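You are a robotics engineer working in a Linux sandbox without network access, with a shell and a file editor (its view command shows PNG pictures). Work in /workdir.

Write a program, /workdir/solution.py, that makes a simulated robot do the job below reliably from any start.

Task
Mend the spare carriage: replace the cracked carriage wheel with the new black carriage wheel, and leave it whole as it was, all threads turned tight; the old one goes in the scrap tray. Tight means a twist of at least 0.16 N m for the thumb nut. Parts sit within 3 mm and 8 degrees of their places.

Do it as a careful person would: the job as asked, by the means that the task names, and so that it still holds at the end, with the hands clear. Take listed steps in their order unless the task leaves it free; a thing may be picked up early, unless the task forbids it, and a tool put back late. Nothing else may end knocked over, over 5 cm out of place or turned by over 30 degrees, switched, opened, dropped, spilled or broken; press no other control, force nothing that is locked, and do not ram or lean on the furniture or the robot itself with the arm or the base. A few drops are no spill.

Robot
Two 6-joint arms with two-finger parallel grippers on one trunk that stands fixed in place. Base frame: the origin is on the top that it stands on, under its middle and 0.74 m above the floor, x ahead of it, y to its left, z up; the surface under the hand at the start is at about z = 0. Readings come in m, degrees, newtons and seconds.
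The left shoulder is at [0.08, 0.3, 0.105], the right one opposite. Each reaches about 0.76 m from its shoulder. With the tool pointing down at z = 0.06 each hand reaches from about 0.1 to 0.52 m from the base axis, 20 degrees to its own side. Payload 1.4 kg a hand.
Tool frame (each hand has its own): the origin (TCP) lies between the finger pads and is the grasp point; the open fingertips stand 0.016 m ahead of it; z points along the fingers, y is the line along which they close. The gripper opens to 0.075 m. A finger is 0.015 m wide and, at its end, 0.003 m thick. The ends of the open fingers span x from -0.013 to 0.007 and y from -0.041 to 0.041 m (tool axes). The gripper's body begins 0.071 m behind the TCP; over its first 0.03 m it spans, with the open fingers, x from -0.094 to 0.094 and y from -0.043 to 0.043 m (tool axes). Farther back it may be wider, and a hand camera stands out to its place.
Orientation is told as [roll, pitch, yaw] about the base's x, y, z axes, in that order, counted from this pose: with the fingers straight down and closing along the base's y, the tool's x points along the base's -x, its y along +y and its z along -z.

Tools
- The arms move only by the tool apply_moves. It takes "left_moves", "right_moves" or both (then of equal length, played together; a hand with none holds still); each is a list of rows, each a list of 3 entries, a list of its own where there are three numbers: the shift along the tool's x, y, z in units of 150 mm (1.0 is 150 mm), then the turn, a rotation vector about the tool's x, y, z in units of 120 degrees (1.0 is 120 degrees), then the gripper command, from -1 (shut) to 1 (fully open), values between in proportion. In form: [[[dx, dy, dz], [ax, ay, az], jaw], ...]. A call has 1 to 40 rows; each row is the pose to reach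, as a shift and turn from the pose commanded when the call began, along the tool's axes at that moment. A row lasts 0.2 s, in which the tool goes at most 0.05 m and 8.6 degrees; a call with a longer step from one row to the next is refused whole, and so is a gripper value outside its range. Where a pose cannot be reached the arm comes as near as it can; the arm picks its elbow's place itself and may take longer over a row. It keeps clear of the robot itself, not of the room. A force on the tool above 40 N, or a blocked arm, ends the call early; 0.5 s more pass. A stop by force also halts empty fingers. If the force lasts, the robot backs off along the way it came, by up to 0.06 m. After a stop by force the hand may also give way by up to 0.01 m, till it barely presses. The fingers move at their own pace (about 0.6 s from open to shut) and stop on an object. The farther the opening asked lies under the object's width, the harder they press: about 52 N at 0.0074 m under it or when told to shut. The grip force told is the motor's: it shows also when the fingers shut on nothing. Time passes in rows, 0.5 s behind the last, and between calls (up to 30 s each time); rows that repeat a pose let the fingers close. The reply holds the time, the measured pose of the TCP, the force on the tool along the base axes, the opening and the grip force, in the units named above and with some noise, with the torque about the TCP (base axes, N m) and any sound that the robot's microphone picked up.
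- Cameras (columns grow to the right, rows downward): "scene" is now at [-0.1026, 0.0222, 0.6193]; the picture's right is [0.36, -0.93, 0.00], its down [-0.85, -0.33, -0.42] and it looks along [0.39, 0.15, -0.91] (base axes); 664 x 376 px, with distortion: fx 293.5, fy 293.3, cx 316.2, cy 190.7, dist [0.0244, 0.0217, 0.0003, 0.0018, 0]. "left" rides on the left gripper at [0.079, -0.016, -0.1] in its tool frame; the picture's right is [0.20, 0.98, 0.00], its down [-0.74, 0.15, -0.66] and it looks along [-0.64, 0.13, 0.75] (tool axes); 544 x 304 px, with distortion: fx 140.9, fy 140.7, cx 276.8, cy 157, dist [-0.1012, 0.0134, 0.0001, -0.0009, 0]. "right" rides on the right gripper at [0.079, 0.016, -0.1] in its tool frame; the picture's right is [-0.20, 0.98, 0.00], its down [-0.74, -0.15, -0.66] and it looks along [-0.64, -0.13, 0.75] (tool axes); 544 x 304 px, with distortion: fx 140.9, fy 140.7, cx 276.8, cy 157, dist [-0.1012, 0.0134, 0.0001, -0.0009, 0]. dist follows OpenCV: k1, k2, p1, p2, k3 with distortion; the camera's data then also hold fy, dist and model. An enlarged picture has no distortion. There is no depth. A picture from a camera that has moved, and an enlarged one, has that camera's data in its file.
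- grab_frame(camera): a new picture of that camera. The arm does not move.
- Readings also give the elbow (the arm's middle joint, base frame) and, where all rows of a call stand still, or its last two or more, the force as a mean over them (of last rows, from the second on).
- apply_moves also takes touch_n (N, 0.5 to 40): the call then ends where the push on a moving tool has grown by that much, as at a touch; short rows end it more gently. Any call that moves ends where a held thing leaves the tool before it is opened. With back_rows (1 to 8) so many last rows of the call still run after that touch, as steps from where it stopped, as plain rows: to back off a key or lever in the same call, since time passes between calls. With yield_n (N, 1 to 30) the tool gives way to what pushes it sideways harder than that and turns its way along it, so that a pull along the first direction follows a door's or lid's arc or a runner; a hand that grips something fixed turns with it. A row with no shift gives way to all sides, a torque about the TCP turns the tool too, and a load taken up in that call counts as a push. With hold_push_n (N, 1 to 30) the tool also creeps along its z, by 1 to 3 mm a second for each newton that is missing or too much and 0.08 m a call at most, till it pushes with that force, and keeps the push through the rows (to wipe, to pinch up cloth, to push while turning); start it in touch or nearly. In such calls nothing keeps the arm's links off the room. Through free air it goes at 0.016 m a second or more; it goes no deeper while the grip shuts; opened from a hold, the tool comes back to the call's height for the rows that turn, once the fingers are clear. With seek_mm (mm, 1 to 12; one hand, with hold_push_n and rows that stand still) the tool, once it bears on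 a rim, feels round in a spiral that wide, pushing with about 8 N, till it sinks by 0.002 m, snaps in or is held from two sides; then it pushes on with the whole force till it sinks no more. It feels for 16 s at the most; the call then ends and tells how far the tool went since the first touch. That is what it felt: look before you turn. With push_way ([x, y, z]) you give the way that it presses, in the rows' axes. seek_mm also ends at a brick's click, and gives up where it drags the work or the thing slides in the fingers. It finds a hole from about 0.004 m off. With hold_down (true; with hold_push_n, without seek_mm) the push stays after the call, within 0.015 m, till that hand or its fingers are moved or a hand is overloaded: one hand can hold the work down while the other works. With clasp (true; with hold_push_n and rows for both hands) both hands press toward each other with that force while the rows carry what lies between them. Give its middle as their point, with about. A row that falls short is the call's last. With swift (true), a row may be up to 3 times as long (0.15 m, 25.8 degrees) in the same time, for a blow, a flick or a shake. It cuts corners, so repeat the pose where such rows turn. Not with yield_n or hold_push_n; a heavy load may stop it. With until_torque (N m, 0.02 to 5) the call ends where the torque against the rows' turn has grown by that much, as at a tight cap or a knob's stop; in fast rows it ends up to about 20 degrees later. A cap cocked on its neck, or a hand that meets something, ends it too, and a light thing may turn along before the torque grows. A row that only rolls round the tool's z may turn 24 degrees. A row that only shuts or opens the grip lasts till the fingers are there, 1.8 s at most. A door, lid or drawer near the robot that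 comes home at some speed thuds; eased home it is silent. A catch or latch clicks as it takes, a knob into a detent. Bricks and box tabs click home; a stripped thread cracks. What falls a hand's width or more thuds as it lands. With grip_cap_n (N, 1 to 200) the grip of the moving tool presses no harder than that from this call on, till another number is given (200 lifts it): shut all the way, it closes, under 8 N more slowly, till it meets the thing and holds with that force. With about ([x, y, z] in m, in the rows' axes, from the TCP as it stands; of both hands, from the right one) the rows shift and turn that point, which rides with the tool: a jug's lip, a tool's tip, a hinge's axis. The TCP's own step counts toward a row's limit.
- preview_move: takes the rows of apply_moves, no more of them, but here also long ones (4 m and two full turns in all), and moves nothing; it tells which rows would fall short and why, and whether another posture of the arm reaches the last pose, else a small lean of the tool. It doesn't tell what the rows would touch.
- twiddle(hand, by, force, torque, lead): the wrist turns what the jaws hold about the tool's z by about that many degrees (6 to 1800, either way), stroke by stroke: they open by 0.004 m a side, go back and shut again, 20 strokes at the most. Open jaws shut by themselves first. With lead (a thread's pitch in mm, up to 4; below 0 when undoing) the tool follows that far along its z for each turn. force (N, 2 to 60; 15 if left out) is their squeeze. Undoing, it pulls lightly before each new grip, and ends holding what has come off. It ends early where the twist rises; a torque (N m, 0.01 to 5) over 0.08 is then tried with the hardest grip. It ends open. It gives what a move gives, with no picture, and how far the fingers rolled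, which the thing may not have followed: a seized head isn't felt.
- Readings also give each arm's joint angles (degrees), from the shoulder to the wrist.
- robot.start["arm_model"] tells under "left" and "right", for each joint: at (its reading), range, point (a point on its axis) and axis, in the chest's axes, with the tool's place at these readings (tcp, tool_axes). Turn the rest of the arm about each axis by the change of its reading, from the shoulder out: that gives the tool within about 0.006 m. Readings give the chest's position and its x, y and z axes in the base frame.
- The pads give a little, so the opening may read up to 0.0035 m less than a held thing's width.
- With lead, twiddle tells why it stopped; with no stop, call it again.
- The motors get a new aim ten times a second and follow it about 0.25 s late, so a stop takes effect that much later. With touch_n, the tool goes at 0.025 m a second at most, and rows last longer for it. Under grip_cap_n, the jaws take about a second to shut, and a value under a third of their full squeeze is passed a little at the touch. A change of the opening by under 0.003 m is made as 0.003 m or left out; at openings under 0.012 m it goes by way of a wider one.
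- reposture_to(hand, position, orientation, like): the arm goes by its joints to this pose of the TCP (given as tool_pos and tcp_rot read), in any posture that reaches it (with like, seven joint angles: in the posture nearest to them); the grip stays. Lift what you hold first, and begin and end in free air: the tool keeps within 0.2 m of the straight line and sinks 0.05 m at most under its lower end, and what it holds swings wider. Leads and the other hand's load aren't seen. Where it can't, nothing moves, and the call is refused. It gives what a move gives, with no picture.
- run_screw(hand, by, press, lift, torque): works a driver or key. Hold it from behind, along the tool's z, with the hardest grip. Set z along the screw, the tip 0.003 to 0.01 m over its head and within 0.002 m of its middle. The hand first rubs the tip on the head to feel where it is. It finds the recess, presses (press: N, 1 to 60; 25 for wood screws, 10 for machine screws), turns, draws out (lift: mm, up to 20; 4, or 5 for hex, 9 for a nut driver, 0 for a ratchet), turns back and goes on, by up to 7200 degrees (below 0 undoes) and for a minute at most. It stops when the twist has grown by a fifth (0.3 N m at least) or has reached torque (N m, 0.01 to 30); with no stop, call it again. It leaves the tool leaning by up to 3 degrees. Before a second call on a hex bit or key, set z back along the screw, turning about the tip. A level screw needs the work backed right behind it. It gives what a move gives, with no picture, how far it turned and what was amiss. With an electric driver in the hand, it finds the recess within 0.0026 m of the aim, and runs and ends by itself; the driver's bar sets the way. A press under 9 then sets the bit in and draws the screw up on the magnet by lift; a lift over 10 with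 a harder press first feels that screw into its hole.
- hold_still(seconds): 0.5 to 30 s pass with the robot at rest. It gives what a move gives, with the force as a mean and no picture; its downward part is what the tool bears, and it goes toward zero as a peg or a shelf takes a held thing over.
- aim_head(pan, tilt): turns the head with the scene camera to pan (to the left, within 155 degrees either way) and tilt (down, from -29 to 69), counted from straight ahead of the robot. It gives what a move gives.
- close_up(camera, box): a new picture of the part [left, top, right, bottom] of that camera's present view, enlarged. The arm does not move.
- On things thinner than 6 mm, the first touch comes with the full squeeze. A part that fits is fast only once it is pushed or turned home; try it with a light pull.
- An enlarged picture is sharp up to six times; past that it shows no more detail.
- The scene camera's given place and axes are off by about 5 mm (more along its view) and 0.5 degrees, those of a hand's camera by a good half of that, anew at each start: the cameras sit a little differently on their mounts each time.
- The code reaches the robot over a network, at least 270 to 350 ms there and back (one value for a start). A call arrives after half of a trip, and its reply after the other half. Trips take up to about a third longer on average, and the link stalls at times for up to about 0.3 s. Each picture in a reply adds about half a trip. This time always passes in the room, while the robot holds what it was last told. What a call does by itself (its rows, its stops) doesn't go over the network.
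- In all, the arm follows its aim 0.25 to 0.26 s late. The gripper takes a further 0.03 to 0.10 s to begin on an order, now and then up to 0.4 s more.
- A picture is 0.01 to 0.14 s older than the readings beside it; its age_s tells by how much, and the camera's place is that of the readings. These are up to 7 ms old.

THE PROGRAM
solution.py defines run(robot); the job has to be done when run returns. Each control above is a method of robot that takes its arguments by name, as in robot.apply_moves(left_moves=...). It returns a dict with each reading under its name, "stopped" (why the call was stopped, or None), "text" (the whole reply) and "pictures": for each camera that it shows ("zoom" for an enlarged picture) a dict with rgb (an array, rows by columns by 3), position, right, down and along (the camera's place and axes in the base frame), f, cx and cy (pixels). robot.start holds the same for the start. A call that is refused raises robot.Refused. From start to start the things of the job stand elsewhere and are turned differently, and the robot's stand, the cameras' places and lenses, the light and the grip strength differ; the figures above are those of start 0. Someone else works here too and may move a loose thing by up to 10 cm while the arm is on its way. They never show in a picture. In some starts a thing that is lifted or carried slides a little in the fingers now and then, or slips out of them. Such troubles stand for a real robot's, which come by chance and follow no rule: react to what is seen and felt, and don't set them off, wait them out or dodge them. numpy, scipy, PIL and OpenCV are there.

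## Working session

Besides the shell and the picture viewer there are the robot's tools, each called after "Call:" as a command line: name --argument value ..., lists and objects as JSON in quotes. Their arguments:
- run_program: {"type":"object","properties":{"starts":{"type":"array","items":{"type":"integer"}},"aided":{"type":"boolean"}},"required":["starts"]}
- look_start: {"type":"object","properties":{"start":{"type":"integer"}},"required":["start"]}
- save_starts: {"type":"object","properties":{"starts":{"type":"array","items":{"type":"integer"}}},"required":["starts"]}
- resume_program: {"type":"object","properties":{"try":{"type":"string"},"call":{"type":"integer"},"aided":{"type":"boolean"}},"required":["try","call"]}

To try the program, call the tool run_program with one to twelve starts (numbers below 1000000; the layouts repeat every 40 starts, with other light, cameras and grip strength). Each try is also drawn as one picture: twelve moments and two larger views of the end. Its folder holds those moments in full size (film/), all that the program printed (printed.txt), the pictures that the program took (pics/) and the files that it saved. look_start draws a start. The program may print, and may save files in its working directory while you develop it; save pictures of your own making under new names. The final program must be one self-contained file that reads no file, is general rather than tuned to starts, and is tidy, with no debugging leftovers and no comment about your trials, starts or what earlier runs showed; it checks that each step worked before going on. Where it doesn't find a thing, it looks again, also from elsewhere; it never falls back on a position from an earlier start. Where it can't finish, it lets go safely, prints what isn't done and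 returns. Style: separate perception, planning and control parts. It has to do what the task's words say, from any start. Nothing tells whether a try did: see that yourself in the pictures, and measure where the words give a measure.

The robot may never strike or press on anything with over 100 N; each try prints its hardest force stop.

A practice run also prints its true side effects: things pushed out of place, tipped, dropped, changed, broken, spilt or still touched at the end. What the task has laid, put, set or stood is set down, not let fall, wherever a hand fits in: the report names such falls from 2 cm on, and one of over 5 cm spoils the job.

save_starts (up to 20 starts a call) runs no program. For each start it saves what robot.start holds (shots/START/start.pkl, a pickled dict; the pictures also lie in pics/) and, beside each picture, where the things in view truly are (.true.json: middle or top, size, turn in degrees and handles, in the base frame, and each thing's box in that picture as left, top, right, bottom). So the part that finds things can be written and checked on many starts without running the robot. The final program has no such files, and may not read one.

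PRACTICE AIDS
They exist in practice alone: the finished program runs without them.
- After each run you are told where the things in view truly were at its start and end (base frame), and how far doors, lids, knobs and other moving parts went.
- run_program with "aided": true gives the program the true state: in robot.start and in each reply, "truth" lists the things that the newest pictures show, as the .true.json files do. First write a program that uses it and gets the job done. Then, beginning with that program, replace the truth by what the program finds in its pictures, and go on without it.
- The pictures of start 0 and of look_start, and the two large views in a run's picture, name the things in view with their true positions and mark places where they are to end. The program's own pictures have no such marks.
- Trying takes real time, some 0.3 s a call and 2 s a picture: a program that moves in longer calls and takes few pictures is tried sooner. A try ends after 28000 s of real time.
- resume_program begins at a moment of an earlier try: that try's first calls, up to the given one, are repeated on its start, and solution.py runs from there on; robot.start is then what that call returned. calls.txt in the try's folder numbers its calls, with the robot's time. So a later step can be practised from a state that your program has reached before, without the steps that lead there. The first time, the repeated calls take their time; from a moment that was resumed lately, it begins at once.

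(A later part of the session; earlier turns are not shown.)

Call:
run_program --starts '[412,413,414,415,416,417,418,419,420,421,422,423]'

```text
start 412: the program ran to its end; ended at 1365 s after 585 calls; force stops 0; side effects: none; picture: runs/029_start412/film.png
truly, at the start (base frame, m): black carriage wheel middle [0.448, 0.313, 0.006], turned 150.0 degrees; black carriage wheel middle [0.409, 0.202, 0.026], turned -135.0 degrees; wheel spacer middle [0.335, 0.129, 0.014], turned -135.0 degrees; black carriage wheel middle [0.335, 0.129, 0.026], turned -135.0 degrees; top plate middle [0.345, 0.192, 0.058], turned -135.0 degrees; thumb nut middle [0.318, 0.219, 0.06], turned -135.0 degrees; thumb nut middle [0.409, 0.202, 0.06], turned -135.0 degrees; thumb nut middle [0.335, 0.129, 0.06], turned -135.0 degrees; cracked carriage wheel middle [0.318, 0.219, 0.026], turned -135.0 degrees; scrap tray top [0.586, 0.39, 0.004], turned -121.0 degrees; carriage plate middle [0.346, 0.191, 0.032], turned -135.0 degrees; scrap tray middle [0.586, 0.39, 0.015], turned -121.0 degrees; leaflet middle [0.491, 0.019, 0.133], turned -142.0 degrees; duct tape middle [0.198, -0.396, 0.024], turned -115.0 degrees
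truly, at the end (base frame, m): black carriage wheel middle [0.318, 0.22, 0.026], turned 130.0 degrees; black carriage wheel middle [0.408, 0.201, 0.026], turned -136.0 degrees; black carriage wheel middle [0.334, 0.129, 0.026], turned -136.0 degrees; top plate middle [0.344, 0.192, 0.058], turned -136.0 degrees; thumb nut middle [0.318, 0.219, 0.06], turned -132.0 degrees; thumb nut middle [0.408, 0.201, 0.06], turned -85.0 degrees; thumb nut middle [0.334, 0.129, 0.06], turned -41.0 degrees; cracked carriage wheel middle [0.584, 0.386, 0.01], turned -105.0 degrees; scrap tray top [0.586, 0.39, 0.004], turned -121.0 degrees; carriage plate middle [0.346, 0.191, 0.032], turned -136.0 degrees; duct tape middle [0.198, -0.396, 0.024], turned -115.0 degrees; leaflet middle [0.491, 0.019, 0.133], turned -142.0 degrees; scrap tray middle [0.586, 0.39, 0.015], turned -121.0 degrees
The carriage is mended.

start 413: the program ran to its end; ended at 1287 s after 592 calls; force stops 0; side effects: none; picture: runs/029_start413/film.png
truly, at the start (base frame, m): black carriage wheel middle [0.106, 0.079, 0.006], turned -65.0 degrees; wheel spacer middle [0.444, 0.238, 0.014], turned -135.0 degrees; wheel spacer middle [0.444, 0.238, 0.038], turned -135.0 degrees; black carriage wheel middle [0.444, 0.238, 0.026], turned -135.0 degrees; wheel spacer middle [0.371, 0.164, 0.014], turned -135.0 degrees; wheel spacer middle [0.371, 0.164, 0.038], turned -135.0 degrees; black carriage wheel middle [0.371, 0.164, 0.026], turned -135.0 degrees; top plate middle [0.38, 0.228, 0.058], turned -135.0 degrees; thumb nut middle [0.354, 0.255, 0.06], turned -135.0 degrees; thumb nut middle [0.444, 0.238, 0.06], turned -135.0 degrees; thumb nut middle [0.371, 0.164, 0.06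], turned -135.0 degrees; cracked carriage wheel middle [0.354, 0.255, 0.026], turned -135.0 degrees; scrap tray top [0.58, 0.455, 0.004], turned -141.0 degrees; carriage plate middle [0.382, 0.226, 0.032], turned -135.0 degrees; duct tape middle [0.233, -0.361, 0.024], turned -115.0 degrees; scrap tray middle [0.58, 0.455, 0.015], turned -141.0 degrees
truly, at the end (base frame, m): wheel spacer middle [0.354, 0.255, 0.014], turned -136.0 degrees; black carriage wheel middle [0.354, 0.255, 0.026], turned 2.0 degrees; black carriage wheel middle [0.444, 0.237, 0.026], turned -136.0 degrees; black carriage wheel middle [0.369, 0.164, 0.026], turned -136.0 degrees; top plate middle [0.379, 0.228, 0.058], turned -136.0 degrees; thumb nut middle [0.354, 0.255, 0.06], turned -71.0 degrees; thumb nut middle [0.444, 0.237, 0.06], turned -58.0 degrees; thumb nut middle [0.369, 0.164, 0.06], turned -108.0 degrees; cracked carriage wheel middle [0.558, 0.441, 0.01], turned -79.0 degrees; scrap tray top [0.579, 0.457, 0.004], turned -142.0 degrees; duct tape middle [0.233, -0.361, 0.024], turned -115.0 degrees; carriage plate middle [0.382, 0.226, 0.032], turned -136.0 degrees
The carriage is mended.

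start 414: the program ran to its end; ended at 1369 s after 602 calls; force stops 0; side effects: none; picture: runs/029_start414/film.png
truly, at the start (base frame, m): black carriage wheel middle [0.284, 0.334, 0.006], turned -57.0 degrees; wheel spacer middle [0.479, 0.202, 0.014], turned -135.0 degrees; black carriage wheel middle [0.479, 0.202, 0.026], turned -135.0 degrees; wheel spacer middle [0.406, 0.129, 0.014], turned -135.0 degrees; wheel spacer middle [0.406, 0.129, 0.038], turned -135.0 degrees; black carriage wheel middle [0.406, 0.129, 0.026], turned -135.0 degrees; top plate middle [0.416, 0.192, 0.058], turned -135.0 degrees; thumb nut middle [0.389, 0.219, 0.06], turned -135.0 degrees; thumb nut middle [0.479, 0.202, 0.06], turned -135.0 degrees; thumb nut middle [0.406, 0.129, 0.06], turned -135.0 degrees; cracked carriage wheel middle [0.389, 0.219, 0.026], turned -135.0 degrees; scrap tray top [0.683, 0.405, 0.004], turned -154.0 degrees; carriage plate middle [0.417, 0.191, 0.032], turned -135.0 degrees; duct tape middle [0.269, -0.396, 0.024], turned -115.0 degrees; leaflet middle [0.544, 0.005, 0.133], turned -138.0 degrees; scrap tray middle [0.683, 0.405, 0.015], turned -154.0 degrees
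truly, at the end (base frame, m): wheel spacer middle [0.389, 0.219, 0.014], turned -136.0 degrees; wheel spacer middle [0.389, 0.219, 0.038], turned -131.0 degrees; black carriage wheel middle [0.389, 0.219, 0.026], turned -81.0 degrees; black carriage wheel middle [0.479, 0.201, 0.026], turned -135.0 degrees; wheel spacer middle [0.404, 0.129, 0.014], turned -136.0 degrees; wheel spacer middle [0.404, 0.129, 0.038], turned -136.0 degrees; black carriage wheel middle [0.404, 0.129, 0.026], turned -136.0 degrees; top plate middle [0.415, 0.192, 0.058], turned -136.0 degrees; thumb nut middle [0.389, 0.219, 0.06], turned -98.0 degrees; thumb nut middle [0.479, 0.201, 0.06], turned -60.0 degrees; thumb nut middle [0.405, 0.129, 0.06], turned -46.0 degrees; cracked carriage wheel middle [0.687, 0.407, 0.01], turned -112.0 degrees; scrap tray top [0.683, 0.405, 0.004], turned -154.0 degrees; duct tape middle [0.269, -0.396, 0.024], turned -115.0 degrees; carriage plate middle [0.417, 0.191, 0.032], turned -136.0 degrees; leaflet middle [0.544, 0.005, 0.133], turned -138.0 degrees
The carriage is mended.

start 415: the program ran to its end; ended at 1325 s after 599 calls; force stops 0; side effects: none; picture: runs/029_start415/film.png
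truly, at the start (base frame, m): black carriage wheel middle [0.298, -0.296, 0.006], turned -150.0 degrees; black carriage wheel middle [0.346, -0.068, 0.026], turned -90.0 degrees; black carriage wheel middle [0.346, -0.172, 0.026], turned -90.0 degrees; top plate middle [0.308, -0.12, 0.058], turned -90.0 degrees; thumb nut middle [0.27, -0.12, 0.06], turned -90.0 degrees; thumb nut middle [0.346, -0.068, 0.06], turned -90.0 degrees; thumb nut middle [0.346, -0.172, 0.06], turned -90.0 degrees; cracked carriage wheel middle [0.27, -0.12, 0.026], turned -90.0 degrees; scrap tray top [0.299, 0.222, 0.004], turned -108.0 degrees; scrap tray middle [0.299, 0.222, 0.015], turned -108.0 degrees; carriage plate middle [0.31, -0.12, 0.032], turned -90.0 degrees; work gloves middle [0.604, 0.378, 0.013], turned -80.0 degrees; leaflet middle [0.579, -0.068, 0.133], turned -100.0 degrees; duct tape middle [0.62, -0.64, 0.024], turned -70.0 degrees
truly, at the end (base frame, m): wheel spacer middle [0.269, -0.12, 0.014], turned -91.0 degrees; wheel spacer middle [0.27, -0.12, 0.038], turned -95.0 degrees; black carriage wheel middle [0.27, -0.12, 0.026], turned -113.0 degrees; black carriage wheel middle [0.346, -0.069, 0.026], turned -91.0 degrees; wheel spacer middle [0.345, -0.173, 0.038], turned -91.0 degrees; black carriage wheel middle [0.345, -0.173, 0.026], turned -91.0 degrees; top plate middle [0.308, -0.121, 0.058], turned -91.0 degrees; thumb nut middle [0.27, -0.12, 0.06], turned -117.0 degrees; thumb nut middle [0.346, -0.069, 0.06], turned -104.0 degrees; thumb nut middle [0.345, -0.173, 0.06], turned 7.0 degrees; cracked carriage wheel middle [0.291, 0.202, 0.01], turned -66.0 degrees; scrap tray top [0.298, 0.222, 0.004], turned -108.0 degrees; scrap tray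 middle [0.298, 0.222, 0.015], turned -108.0 degrees; carriage plate middle [0.31, -0.12, 0.032], turned -91.0 degrees; leaflet middle [0.579, -0.068, 0.133], turned -100.0 degrees
Trouble: the thumb nut is not where it was
The carriage is mended.

start 416: the program ran to its end; ended at 1379 s after 633 calls; force stops 0; side effects: none; picture: runs/029_start416/film.png
truly, at the start (base frame, m): wheel spacer middle [0.318, 0.078, 0.014], turned -135.0 degrees; wheel spacer middle [0.318, 0.078, 0.038], turned -135.0 degrees; black carriage wheel middle [0.196, -0.034, 0.006], turned 154.0 degrees; wheel spacer middle [0.409, 0.061, 0.014], turned -135.0 degrees; wheel spacer middle [0.409, 0.061, 0.038], turned -135.0 degrees; black carriage wheel middle [0.409, 0.061, 0.026], turned -135.0 degrees; wheel spacer middle [0.335, -0.013, 0.014], turned -135.0 degrees; wheel spacer middle [0.335, -0.013, 0.038], turned -135.0 degrees; black carriage wheel middle [0.335, -0.013, 0.026], turned -135.0 degrees; top plate middle [0.345, 0.051, 0.058], turned -135.0 degrees; thumb nut middle [0.318, 0.078, 0.06], turned -135.0 degrees; thumb nut middle [0.409, 0.061, 0.06], turned -135.0 degrees; thumb nut middle [0.335, -0.013, 0.06], turned -135.0 degrees; cracked carriage wheel middle [0.318, 0.078, 0.026], turned -135.0 degrees; scrap tray top [0.423, 0.265, 0.004], turned -152.0 degrees; scrap tray middle [0.423, 0.265, 0.015], turned -152.0 degrees
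truly, at the end (base frame, m): wheel spacer middle [0.32, 0.078, 0.014], turned -135.0 degrees; wheel spacer middle [0.319, 0.077, 0.038], turned -137.0 degrees; black carriage wheel middle [0.32, 0.077, 0.026], turned -179.0 degrees; wheel spacer middle [0.409, 0.061, 0.014], turned -135.0 degrees; wheel spacer middle [0.409, 0.061, 0.038], turned -135.0 degrees; black carriage wheel middle [0.409, 0.061, 0.026], turned -135.0 degrees; wheel spacer middle [0.336, -0.013, 0.038], turned -135.0 degrees; black carriage wheel middle [0.336, -0.013, 0.026], turned -135.0 degrees; top plate middle [0.346, 0.05, 0.058], turned -135.0 degrees; thumb nut middle [0.319, 0.078, 0.06], turned -81.0 degrees; thumb nut middle [0.41, 0.061, 0.06], turned -156.0 degrees; thumb nut middle [0.336, -0.013, 0.06], turned -54.0 degrees; cracked carriage wheel middle [0.42, 0.265, 0.01], turned -69.0 degrees; scrap tray top [0.422, 0.266, 0.004], turned -151.0 degrees; scrap tray middle [0.422, 0.266, 0.015], turned -151.0 degrees; carriage plate middle [0.347, 0.049, 0.032], turned -135.0 degrees
The carriage is mended.

start 417: the program ran to its end; ended at 1326 s after 590 calls; force stops 0; side effects: none; picture: runs/029_start417/film.png
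truly, at the start (base frame, m): black carriage wheel middle [0.331, 0.407, 0.006], turned -127.0 degrees; wheel spacer middle [0.479, 0.273, 0.014], turned -135.0 degrees; wheel spacer middle [0.479, 0.273, 0.038], turned -135.0 degrees; black carriage wheel middle [0.479, 0.273, 0.026], turned -135.0 degrees; wheel spacer middle [0.406, 0.199, 0.014], turned -135.0 degrees; wheel spacer middle [0.406, 0.199, 0.038], turned -135.0 degrees; black carriage wheel middle [0.406, 0.199, 0.026], turned -135.0 degrees; top plate middle [0.416, 0.263, 0.058], turned -135.0 degrees; thumb nut middle [0.389, 0.29, 0.06], turned -135.0 degrees; thumb nut middle [0.479, 0.273, 0.06], turned -135.0 degrees; thumb nut middle [0.406, 0.199, 0.06], turned -135.0 degrees; cracked carriage wheel middle [0.389, 0.29, 0.026], turned -135.0 degrees; scrap tray top [0.59, 0.443, 0.004], turned -102.0 degrees; carriage plate middle [0.417, 0.262, 0.032], turned -135.0 degrees; duct tape middle [0.269, -0.325, 0.024], turned -115.0 degrees; scrap tray middle [0.59, 0.443, 0.015], turned -102.0 degrees
truly, at the end (base frame, m): wheel spacer middle [0.389, 0.29, 0.014], turned -135.0 degrees; wheel spacer middle [0.389, 0.29, 0.038], turned -130.0 degrees; black carriage wheel middle [0.389, 0.29, 0.026], turned -165.0 degrees; wheel spacer middle [0.479, 0.272, 0.014], turned -136.0 degrees; black carriage wheel middle [0.479, 0.272, 0.026], turned -136.0 degrees; black carriage wheel middle [0.404, 0.199, 0.026], turned -136.0 degrees; top plate middle [0.415, 0.263, 0.058], turned -136.0 degrees; thumb nut middle [0.389, 0.29, 0.06], turned -163.0 degrees; thumb nut middle [0.479, 0.272, 0.06], turned -76.0 degrees; thumb nut middle [0.405, 0.199, 0.06], turned -56.0 degrees; cracked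 carriage wheel middle [0.592, 0.443, 0.01], turned -115.0 degrees; scrap tray top [0.59, 0.443, 0.004], turned -102.0 degrees; duct tape middle [0.269, -0.325, 0.024], turned -115.0 degrees; carriage plate middle [0.417, 0.261, 0.032], turned -136.0 degrees
Trouble: the new wheel is not where it was
The carriage is mended.

start 418: the program ran to its end; ended at 1487 s after 685 calls; force stops 0; side effects: none; picture: runs/029_start418/film.png
truly, at the start (base frame, m): black carriage wheel middle [0.371, -0.25, 0.006], turned 24.0 degrees; wheel spacer middle [0.363, -0.016, 0.014], turned -45.0 degrees; wheel spacer middle [0.363, -0.016, 0.038], turned -45.0 degrees; black carriage wheel middle [0.363, -0.016, 0.026], turned -45.0 degrees; wheel spacer middle [0.437, -0.089, 0.014], turned -45.0 degrees; wheel spacer middle [0.437, -0.089, 0.038], turned -45.0 degrees; black carriage wheel middle [0.437, -0.089, 0.026], turned -45.0 degrees; top plate middle [0.373, -0.079, 0.058], turned -45.0 degrees; thumb nut middle [0.346, -0.106, 0.06], turned -45.0 degrees; thumb nut middle [0.363, -0.016, 0.06], turned -45.0 degrees; thumb nut middle [0.437, -0.089, 0.06], turned -45.0 degrees; cracked carriage wheel middle [0.346, -0.106, 0.026], turned -45.0 degrees; scrap tray top [0.279, 0.15, 0.004], turned -22.0 degrees; scrap tray middle [0.279, 0.15, 0.015], turned -22.0 degrees; carriage plate middle [0.375, -0.078, 0.032], turned -45.0 degrees; work gloves middle [0.231, 0.482, 0.013], turned -35.0 degrees
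truly, at the end (base frame, m): black carriage wheel middle [0.346, -0.106, 0.026], turned 49.0 degrees; wheel spacer middle [0.363, -0.016, 0.014], turned -45.0 degrees; wheel spacer middle [0.363, -0.016, 0.038], turned -45.0 degrees; black carriage wheel middle [0.363, -0.016, 0.026], turned -45.0 degrees; wheel spacer middle [0.436, -0.09, 0.014], turned -45.0 degrees; wheel spacer middle [0.436, -0.09, 0.038], turned -45.0 degrees; black carriage wheel middle [0.436, -0.09, 0.026], turned -45.0 degrees; top plate middle [0.373, -0.078, 0.058], turned -46.0 degrees; thumb nut middle [0.346, -0.106, 0.06], turned 10.0 degrees; thumb nut middle [0.364, -0.015, 0.06], turned -40.0 degrees; thumb nut middle [0.436, -0.09, 0.06], turned 110.0 degrees; cracked carriage wheel middle [0.275, 0.136, 0.01], turned -13.0 degrees; scrap tray top [0.279, 0.15, 0.004], turned -23.0 degrees; scrap tray middle [0.279, 0.15, 0.015], turned -23.0 degrees; work gloves middle [0.231, 0.482, 0.013], turned -35.0 degrees; carriage plate middle [0.374, -0.078, 0.032], turned -46.0 degrees
Trouble: stopped in row 9 (right hand): the held thing left the tool; the commanded pose is now the measured one
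Trouble: the thumb nut is not where it was
The carriage is mended.

start 419: the program ran to its end; ended at 1403 s after 613 calls; force stops 0; side effects: none; picture: runs/029_start419/film.png
truly, at the start (base frame, m): wheel spacer middle [0.46, 0.219, 0.014], turned -135.0 degrees; black carriage wheel middle [0.295, 0.155, 0.006], turned 172.0 degrees; wheel spacer middle [0.55, 0.202, 0.014], turned -135.0 degrees; black carriage wheel middle [0.55, 0.202, 0.026], turned -135.0 degrees; wheel spacer middle [0.477, 0.129, 0.014], turned -135.0 degrees; wheel spacer middle [0.477, 0.129, 0.038], turned -135.0 degrees; black carriage wheel middle [0.477, 0.129, 0.026], turned -135.0 degrees; top plate middle [0.486, 0.192, 0.058], turned -135.0 degrees; thumb nut middle [0.46, 0.219, 0.06], turned -135.0 degrees; thumb nut middle [0.55, 0.202, 0.06], turned -135.0 degrees; thumb nut middle [0.477, 0.129, 0.06], turned -135.0 degrees; cracked carriage wheel middle [0.46, 0.219, 0.026], turned -135.0 degrees; duct tape middle [0.339, -0.396, 0.024], turned -115.0 degrees; carriage plate middle [0.488, 0.191, 0.032], turned -135.0 degrees; scrap tray middle [0.656, 0.459, 0.015], turned -111.0 degrees; leaflet middle [0.652, -0.015, 0.133], turned -130.0 degrees
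truly, at the end (base frame, m): wheel spacer middle [0.46, 0.22, 0.014], turned -134.0 degrees; wheel spacer middle [0.46, 0.22, 0.038], turned -128.0 degrees; black carriage wheel middle [0.46, 0.22, 0.026], turned -169.0 degrees; black carriage wheel middle [0.55, 0.201, 0.026], turned -136.0 degrees; black carriage wheel middle [0.475, 0.129, 0.026], turned -136.0 degrees; top plate middle [0.486, 0.192, 0.058], turned -136.0 degrees; thumb nut middle [0.46, 0.22, 0.06], turned 174.0 degrees; thumb nut middle [0.55, 0.201, 0.06], turned -57.0 degrees; thumb nut middle [0.476, 0.129, 0.06], turned -89.0 degrees; cracked carriage wheel middle [0.656, 0.461, 0.01], turned -107.0 degrees; scrap tray top [0.656, 0.459, 0.004], turned -111.0 degrees; duct tape middle [0.339, -0.396, 0.024], turned -115.0 degrees; carriage plate middle [0.488, 0.191, 0.032], turned -136.0 degrees
The carriage is mended.

start 420: the program ran to its end; ended at 1274 s after 575 calls; force stops 0; side effects: none; picture: runs/029_start420/film.png
truly, at the start (base frame, m): black carriage wheel middle [0.352, 0.115, 0.006], turned -139.0 degrees; wheel spacer middle [0.479, 0.273, 0.014], turned -135.0 degrees; black carriage wheel middle [0.479, 0.273, 0.026], turned -135.0 degrees; wheel spacer middle [0.406, 0.199, 0.014], turned -135.0 degrees; black carriage wheel middle [0.406, 0.199, 0.026], turned -135.0 degrees; top plate middle [0.416, 0.263, 0.058], turned -135.0 degrees; thumb nut middle [0.389, 0.29, 0.06], turned -135.0 degrees; thumb nut middle [0.479, 0.273, 0.06], turned -135.0 degrees; thumb nut middle [0.406, 0.199, 0.06], turned -135.0 degrees; cracked carriage wheel middle [0.389, 0.29, 0.026], turned -135.0 degrees; scrap tray top [0.569, 0.488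, 0.004], turned -140.0 degrees; carriage plate middle [0.417, 0.262, 0.032], turned -135.0 degrees; duct tape middle [0.269, -0.325, 0.024], turned -115.0 degrees; leaflet middle [0.578, 0.095, 0.133], turned -130.0 degrees; scrap tray middle [0.569, 0.488, 0.015], turned -140.0 degrees
truly, at the end (base frame, m): wheel spacer middle [0.389, 0.29, 0.014], turned -139.0 degrees; wheel spacer middle [0.389, 0.291, 0.038], turned -136.0 degrees; black carriage wheel middle [0.389, 0.29, 0.026], turned -95.0 degrees; wheel spacer middle [0.479, 0.272, 0.014], turned -136.0 degrees; black carriage wheel middle [0.479, 0.272, 0.026], turned -136.0 degrees; wheel spacer middle [0.405, 0.199, 0.014], turned -135.0 degrees; wheel spacer middle [0.405, 0.199, 0.038], turned -134.0 degrees; black carriage wheel middle [0.405, 0.199, 0.026], turned -135.0 degrees; top plate middle [0.415, 0.263, 0.058], turned -136.0 degrees; thumb nut middle [0.389, 0.29, 0.06], turned -116.0 degrees; thumb nut middle [0.479, 0.272, 0.06], turned -132.0 degrees; thumb nut middle [0.405, 0.199, 0.06], turned -23.0 degrees; cracked carriage wheel middle [0.552, 0.472, 0.01], turned -84.0 degrees; scrap tray top [0.569, 0.488, 0.004], turned -140.0 degrees; duct tape middle [0.269, -0.325, 0.024], turned -115.0 degrees; carriage plate middle [0.417, 0.262, 0.032], turned -136.0 degrees
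The carriage is mended.

start 421: the program ran to its end; ended at 1368 s after 629 calls; force stops 0; side effects: none; picture: runs/029_start421/film.png
truly, at the start (base frame, m): wheel spacer middle [0.32, -0.07, 0.014], turned -90.0 degrees; wheel spacer middle [0.32, -0.07, 0.038], turned -90.0 degrees; black carriage wheel middle [0.342, -0.367, 0.006], turned 137.0 degrees; wheel spacer middle [0.396, -0.018, 0.014], turned -90.0 degrees; wheel spacer middle [0.396, -0.018, 0.038], turned -90.0 degrees; black carriage wheel middle [0.396, -0.018, 0.026], turned -90.0 degrees; black carriage wheel middle [0.396, -0.122, 0.026], turned -90.0 degrees; top plate middle [0.358, -0.07, 0.058], turned -90.0 degrees; thumb nut middle [0.32, -0.07, 0.06], turned -90.0 degrees; thumb nut middle [0.396, -0.018, 0.06], turned -90.0 degrees; thumb nut middle [0.396, -0.122, 0.06], turned -90.0 degrees; cracked carriage wheel middle [0.32, -0.07, 0.026], turned -90.0 degrees; scrap tray top [0.439, 0.199, 0.004], turned -108.0 degrees; scrap tray middle [0.439, 0.199, 0.015], turned -108.0 degrees; leaflet middle [0.622, -0.159, 0.133], turned -77.0 degrees; carriage plate middle [0.36, -0.07, 0.032], turned -90.0 degrees
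truly, at the end (base frame, m): wheel spacer middle [0.319, -0.069, 0.014], turned -93.0 degrees; black carriage wheel middle [0.32, -0.069, 0.026], turned -170.0 degrees; wheel spacer middle [0.395, -0.018, 0.014], turned -90.0 degrees; wheel spacer middle [0.395, -0.018, 0.038], turned -90.0 degrees; black carriage wheel middle [0.395, -0.018, 0.026], turned -90.0 degrees; wheel spacer middle [0.395, -0.121, 0.038], turned -90.0 degrees; black carriage wheel middle [0.396, -0.121, 0.026], turned -90.0 degrees; top plate middle [0.358, -0.069, 0.058], turned -90.0 degrees; thumb nut middle [0.32, -0.069, 0.06], turned -115.0 degrees; thumb nut middle [0.396, -0.017, 0.06], turned 48.0 degrees; thumb nut middle [0.395, -0.121, 0.06], turned -65.0 degrees; cracked carriage wheel middle [0.435, 0.2, 0.01], turned -54.0 degrees; scrap tray top [0.439, 0.199, 0.004], turned -108.0 degrees; scrap tray middle [0.439, 0.199, 0.015], turned -108.0 degrees; carriage plate middle [0.36, -0.069, 0.032], turned -90.0 degrees; leaflet middle [0.622, -0.159, 0.133], turned -77.0 degrees
Trouble: the spacer is not where it was
Trouble: stopped in row 6 (right hand): the held thing left the tool; the commanded pose is now the measured one
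The carriage is mended.

start 422: the program ran to its end; ended at 1363 s after 583 calls; force stops 0; side effects: none; picture: runs/029_start422/film.png
truly, at the start (base frame, m): wheel spacer middle [0.32, -0.07, 0.014], turned -90.0 degrees; wheel spacer middle [0.32, -0.07, 0.038], turned -90.0 degrees; black carriage wheel middle [0.235, -0.066, 0.006], turned 179.0 degrees; wheel spacer middle [0.396, -0.018, 0.014], turned -90.0 degrees; wheel spacer middle [0.396, -0.018, 0.038], turned -90.0 degrees; black carriage wheel middle [0.396, -0.018, 0.026], turned -90.0 degrees; black carriage wheel middle [0.396, -0.122, 0.026], turned -90.0 degrees; top plate middle [0.358, -0.07, 0.058], turned -90.0 degrees; thumb nut middle [0.32, -0.07, 0.06], turned -90.0 degrees; thumb nut middle [0.396, -0.018, 0.06], turned -90.0 degrees; thumb nut middle [0.396, -0.122, 0.06], turned -90.0 degrees; cracked carriage wheel middle [0.32, -0.07, 0.026], turned -90.0 degrees; scrap tray top [0.335, 0.198, 0.004], turned -70.0 degrees; scrap tray middle [0.335, 0.198, 0.015], turned -70.0 degrees; leaflet middle [0.569, -0.165, 0.133], turned -93.0 degrees; carriage plate middle [0.36, -0.07, 0.032], turned -90.0 degrees
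truly, at the end (base frame, m): wheel spacer middle [0.319, -0.069, 0.014], turned -88.0 degrees; black carriage wheel middle [0.32, -0.069, 0.026], turned 166.0 degrees; wheel spacer middle [0.396, -0.019, 0.014], turned -91.0 degrees; wheel spacer middle [0.396, -0.019, 0.038], turned -91.0 degrees; black carriage wheel middle [0.396, -0.019, 0.026], turned -91.0 degrees; wheel spacer middle [0.395, -0.122, 0.038], turned -91.0 degrees; black carriage wheel middle [0.395, -0.122, 0.026], turned -91.0 degrees; top plate middle [0.357, -0.07, 0.058], turned -91.0 degrees; thumb nut middle [0.32, -0.069, 0.06], turned -116.0 degrees; thumb nut middle [0.397, -0.018, 0.06], turned 47.0 degrees; thumb nut middle [0.395, -0.122, 0.06], turned 78.0 degrees; cracked carriage wheel middle [0.336, 0.202, 0.01], turned -52.0 degrees; scrap tray top [0.335, 0.198, 0.004], turned -70.0 degrees; scrap tray middle [0.335, 0.198, 0.015], turned -70.0 degrees; leaflet middle [0.569, -0.165, 0.133], turned -93.0 degrees; carriage plate middle [0.36, -0.07, 0.032], turned -91.0 degrees
The carriage is mended.

start 423: the program ran to its end; ended at 1250 s after 570 calls; force stops 0; side effects: none; picture: runs/029_start423/film.png
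truly, at the start (base frame, m): black carriage wheel middle [0.069, 0.093, 0.006], turned -178.0 degrees; wheel spacer middle [0.373, 0.167, 0.014], turned -135.0 degrees; wheel spacer middle [0.373, 0.167, 0.038], turned -135.0 degrees; black carriage wheel middle [0.373, 0.167, 0.026], turned -135.0 degrees; black carriage wheel middle [0.3, 0.093, 0.026], turned -135.0 degrees; top plate middle [0.31, 0.157, 0.058], turned -135.0 degrees; thumb nut middle [0.283, 0.184, 0.06], turned -135.0 degrees; thumb nut middle [0.373, 0.167, 0.06], turned -135.0 degrees; thumb nut middle [0.3, 0.093, 0.06], turned -135.0 degrees; cracked carriage wheel middle [0.283, 0.184, 0.026], turned -135.0 degrees; scrap tray top [0.441, 0.354, 0.004], turned -144.0 degrees; scrap tray middle [0.441, 0.354, 0.015], turned -144.0 degrees; carriage plate middle [0.311, 0.156, 0.032], turned -135.0 degrees; leaflet middle [0.512, 0.028, 0.133], turned -132.0 degrees; duct tape middle [0.163, -0.431, 0.024], turned -115.0 degrees
truly, at the end (base frame, m): wheel spacer middle [0.282, 0.184, 0.014], turned -135.0 degrees; wheel spacer middle [0.282, 0.184, 0.038], turned -141.0 degrees; black carriage wheel middle [0.282, 0.185, 0.026], turned -153.0 degrees; black carriage wheel middle [0.373, 0.167, 0.026], turned -136.0 degrees; wheel spacer middle [0.298, 0.094, 0.038], turned -136.0 degrees; black carriage wheel middle [0.298, 0.094, 0.026], turned -136.0 degrees; top plate middle [0.309, 0.157, 0.058], turned -136.0 degrees; thumb nut middle [0.283, 0.184, 0.06], turned -103.0 degrees; thumb nut middle [0.373, 0.166, 0.06], turned -31.0 degrees; thumb nut middle [0.299, 0.093, 0.06], turned -65.0 degrees; cracked carriage wheel middle [0.44, 0.355, 0.01], turned -69.0 degrees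; scrap tray top [0.44, 0.354, 0.004], turned -144.0 degrees; scrap tray middle [0.44, 0.354, 0.015], turned -144.0 degrees; carriage plate middle [0.311, 0.156, 0.032], turned -136.0 degrees; duct tape middle [0.163, -0.431, 0.024], turned -115.0 degrees; leaflet middle [0.512, 0.028, 0.133], turned -132.0 degrees
The carriage is mended.
```

```bash
cd /workdir; md5sum solution.py; wc -l solution.py; ls runs | grep '^029' ; ls runs/029_start412
```

```text
165ec491628ca5bc01866621e1cbdde5  solution.py
2302 solution.py
029_start412
029_start413
029_start414
029_start415
029_start416
029_start417
029_start418
029_start419
029_start420
029_start421
029_start422
029_start423
calls.txt
film
film.png
pics
printed.txt
solution.py
```

```bash
cd /workdir; ls runs/029_start412/film; python3 -c "
from PIL import Image
import glob
im=Image.open('runs/029_start412/film.png'); print(im.size)
for f in sorted(glob.glob('runs/029_start412/film/*')): print(f, Image.open(f).size)
"; for s in runs/029_start4*; do echo "== $s"; cat $s/printed.txt | tail -8; done
```

```text
00_0s.png
01_36s.png
02_81s.png
03_140s.png
04_211s.png
05_332s.png
06_460s.png
07_671s.png
08_788s.png
09_974s.png
10_1142s.png
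11_1365s.png
(1280, 1000)
runs/029_start412/film/00_0s.png (640, 400)
runs/029_start412/film/01_36s.png (640, 400)
runs/029_start412/film/02_81s.png (640, 400)
runs/029_start412/film/03_140s.png (640, 400)
runs/029_start412/film/04_211s.png (640, 400)
runs/029_start412/film/05_332s.png (640, 400)
runs/029_start412/film/06_460s.png (640, 400)
runs/029_start412/film/07_671s.png (640, 400)
runs/029_start412/film/08_788s.png (640, 400)
runs/029_start412/film/09_974s.png (640, 400)
runs/029_start412/film/10_1142s.png (640, 400)
runs/029_start412/film/11_1365s.png (640, 400)
== runs/029_start412
The carriage is mended.
== runs/029_start413
The carriage is mended.
== runs/029_start414
The carriage is mended.
== runs/029_start415
Trouble: the thumb nut is not where it was
The carriage is mended.
== runs/029_start416
The carriage is mended.
== runs/029_start417
Trouble: the new wheel is not where it was
The carriage is mended.
== runs/029_start418
Trouble: stopped in row 9 (right hand): the held thing left the tool; the commanded pose is now the measured one
Trouble: the thumb nut is not where it was
The carriage is mended.
== runs/029_start419
The carriage is mended.
== runs/029_start420
The carriage is mended.
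== runs/029_start421
Trouble: the spacer is not where it was
Trouble: stopped in row 6 (right hand): the held thing left the tool; the commanded pose is now the measured one
The carriage is mended.
== runs/029_start422
The carriage is mended.
== runs/029_start423
The carriage is mended.
```

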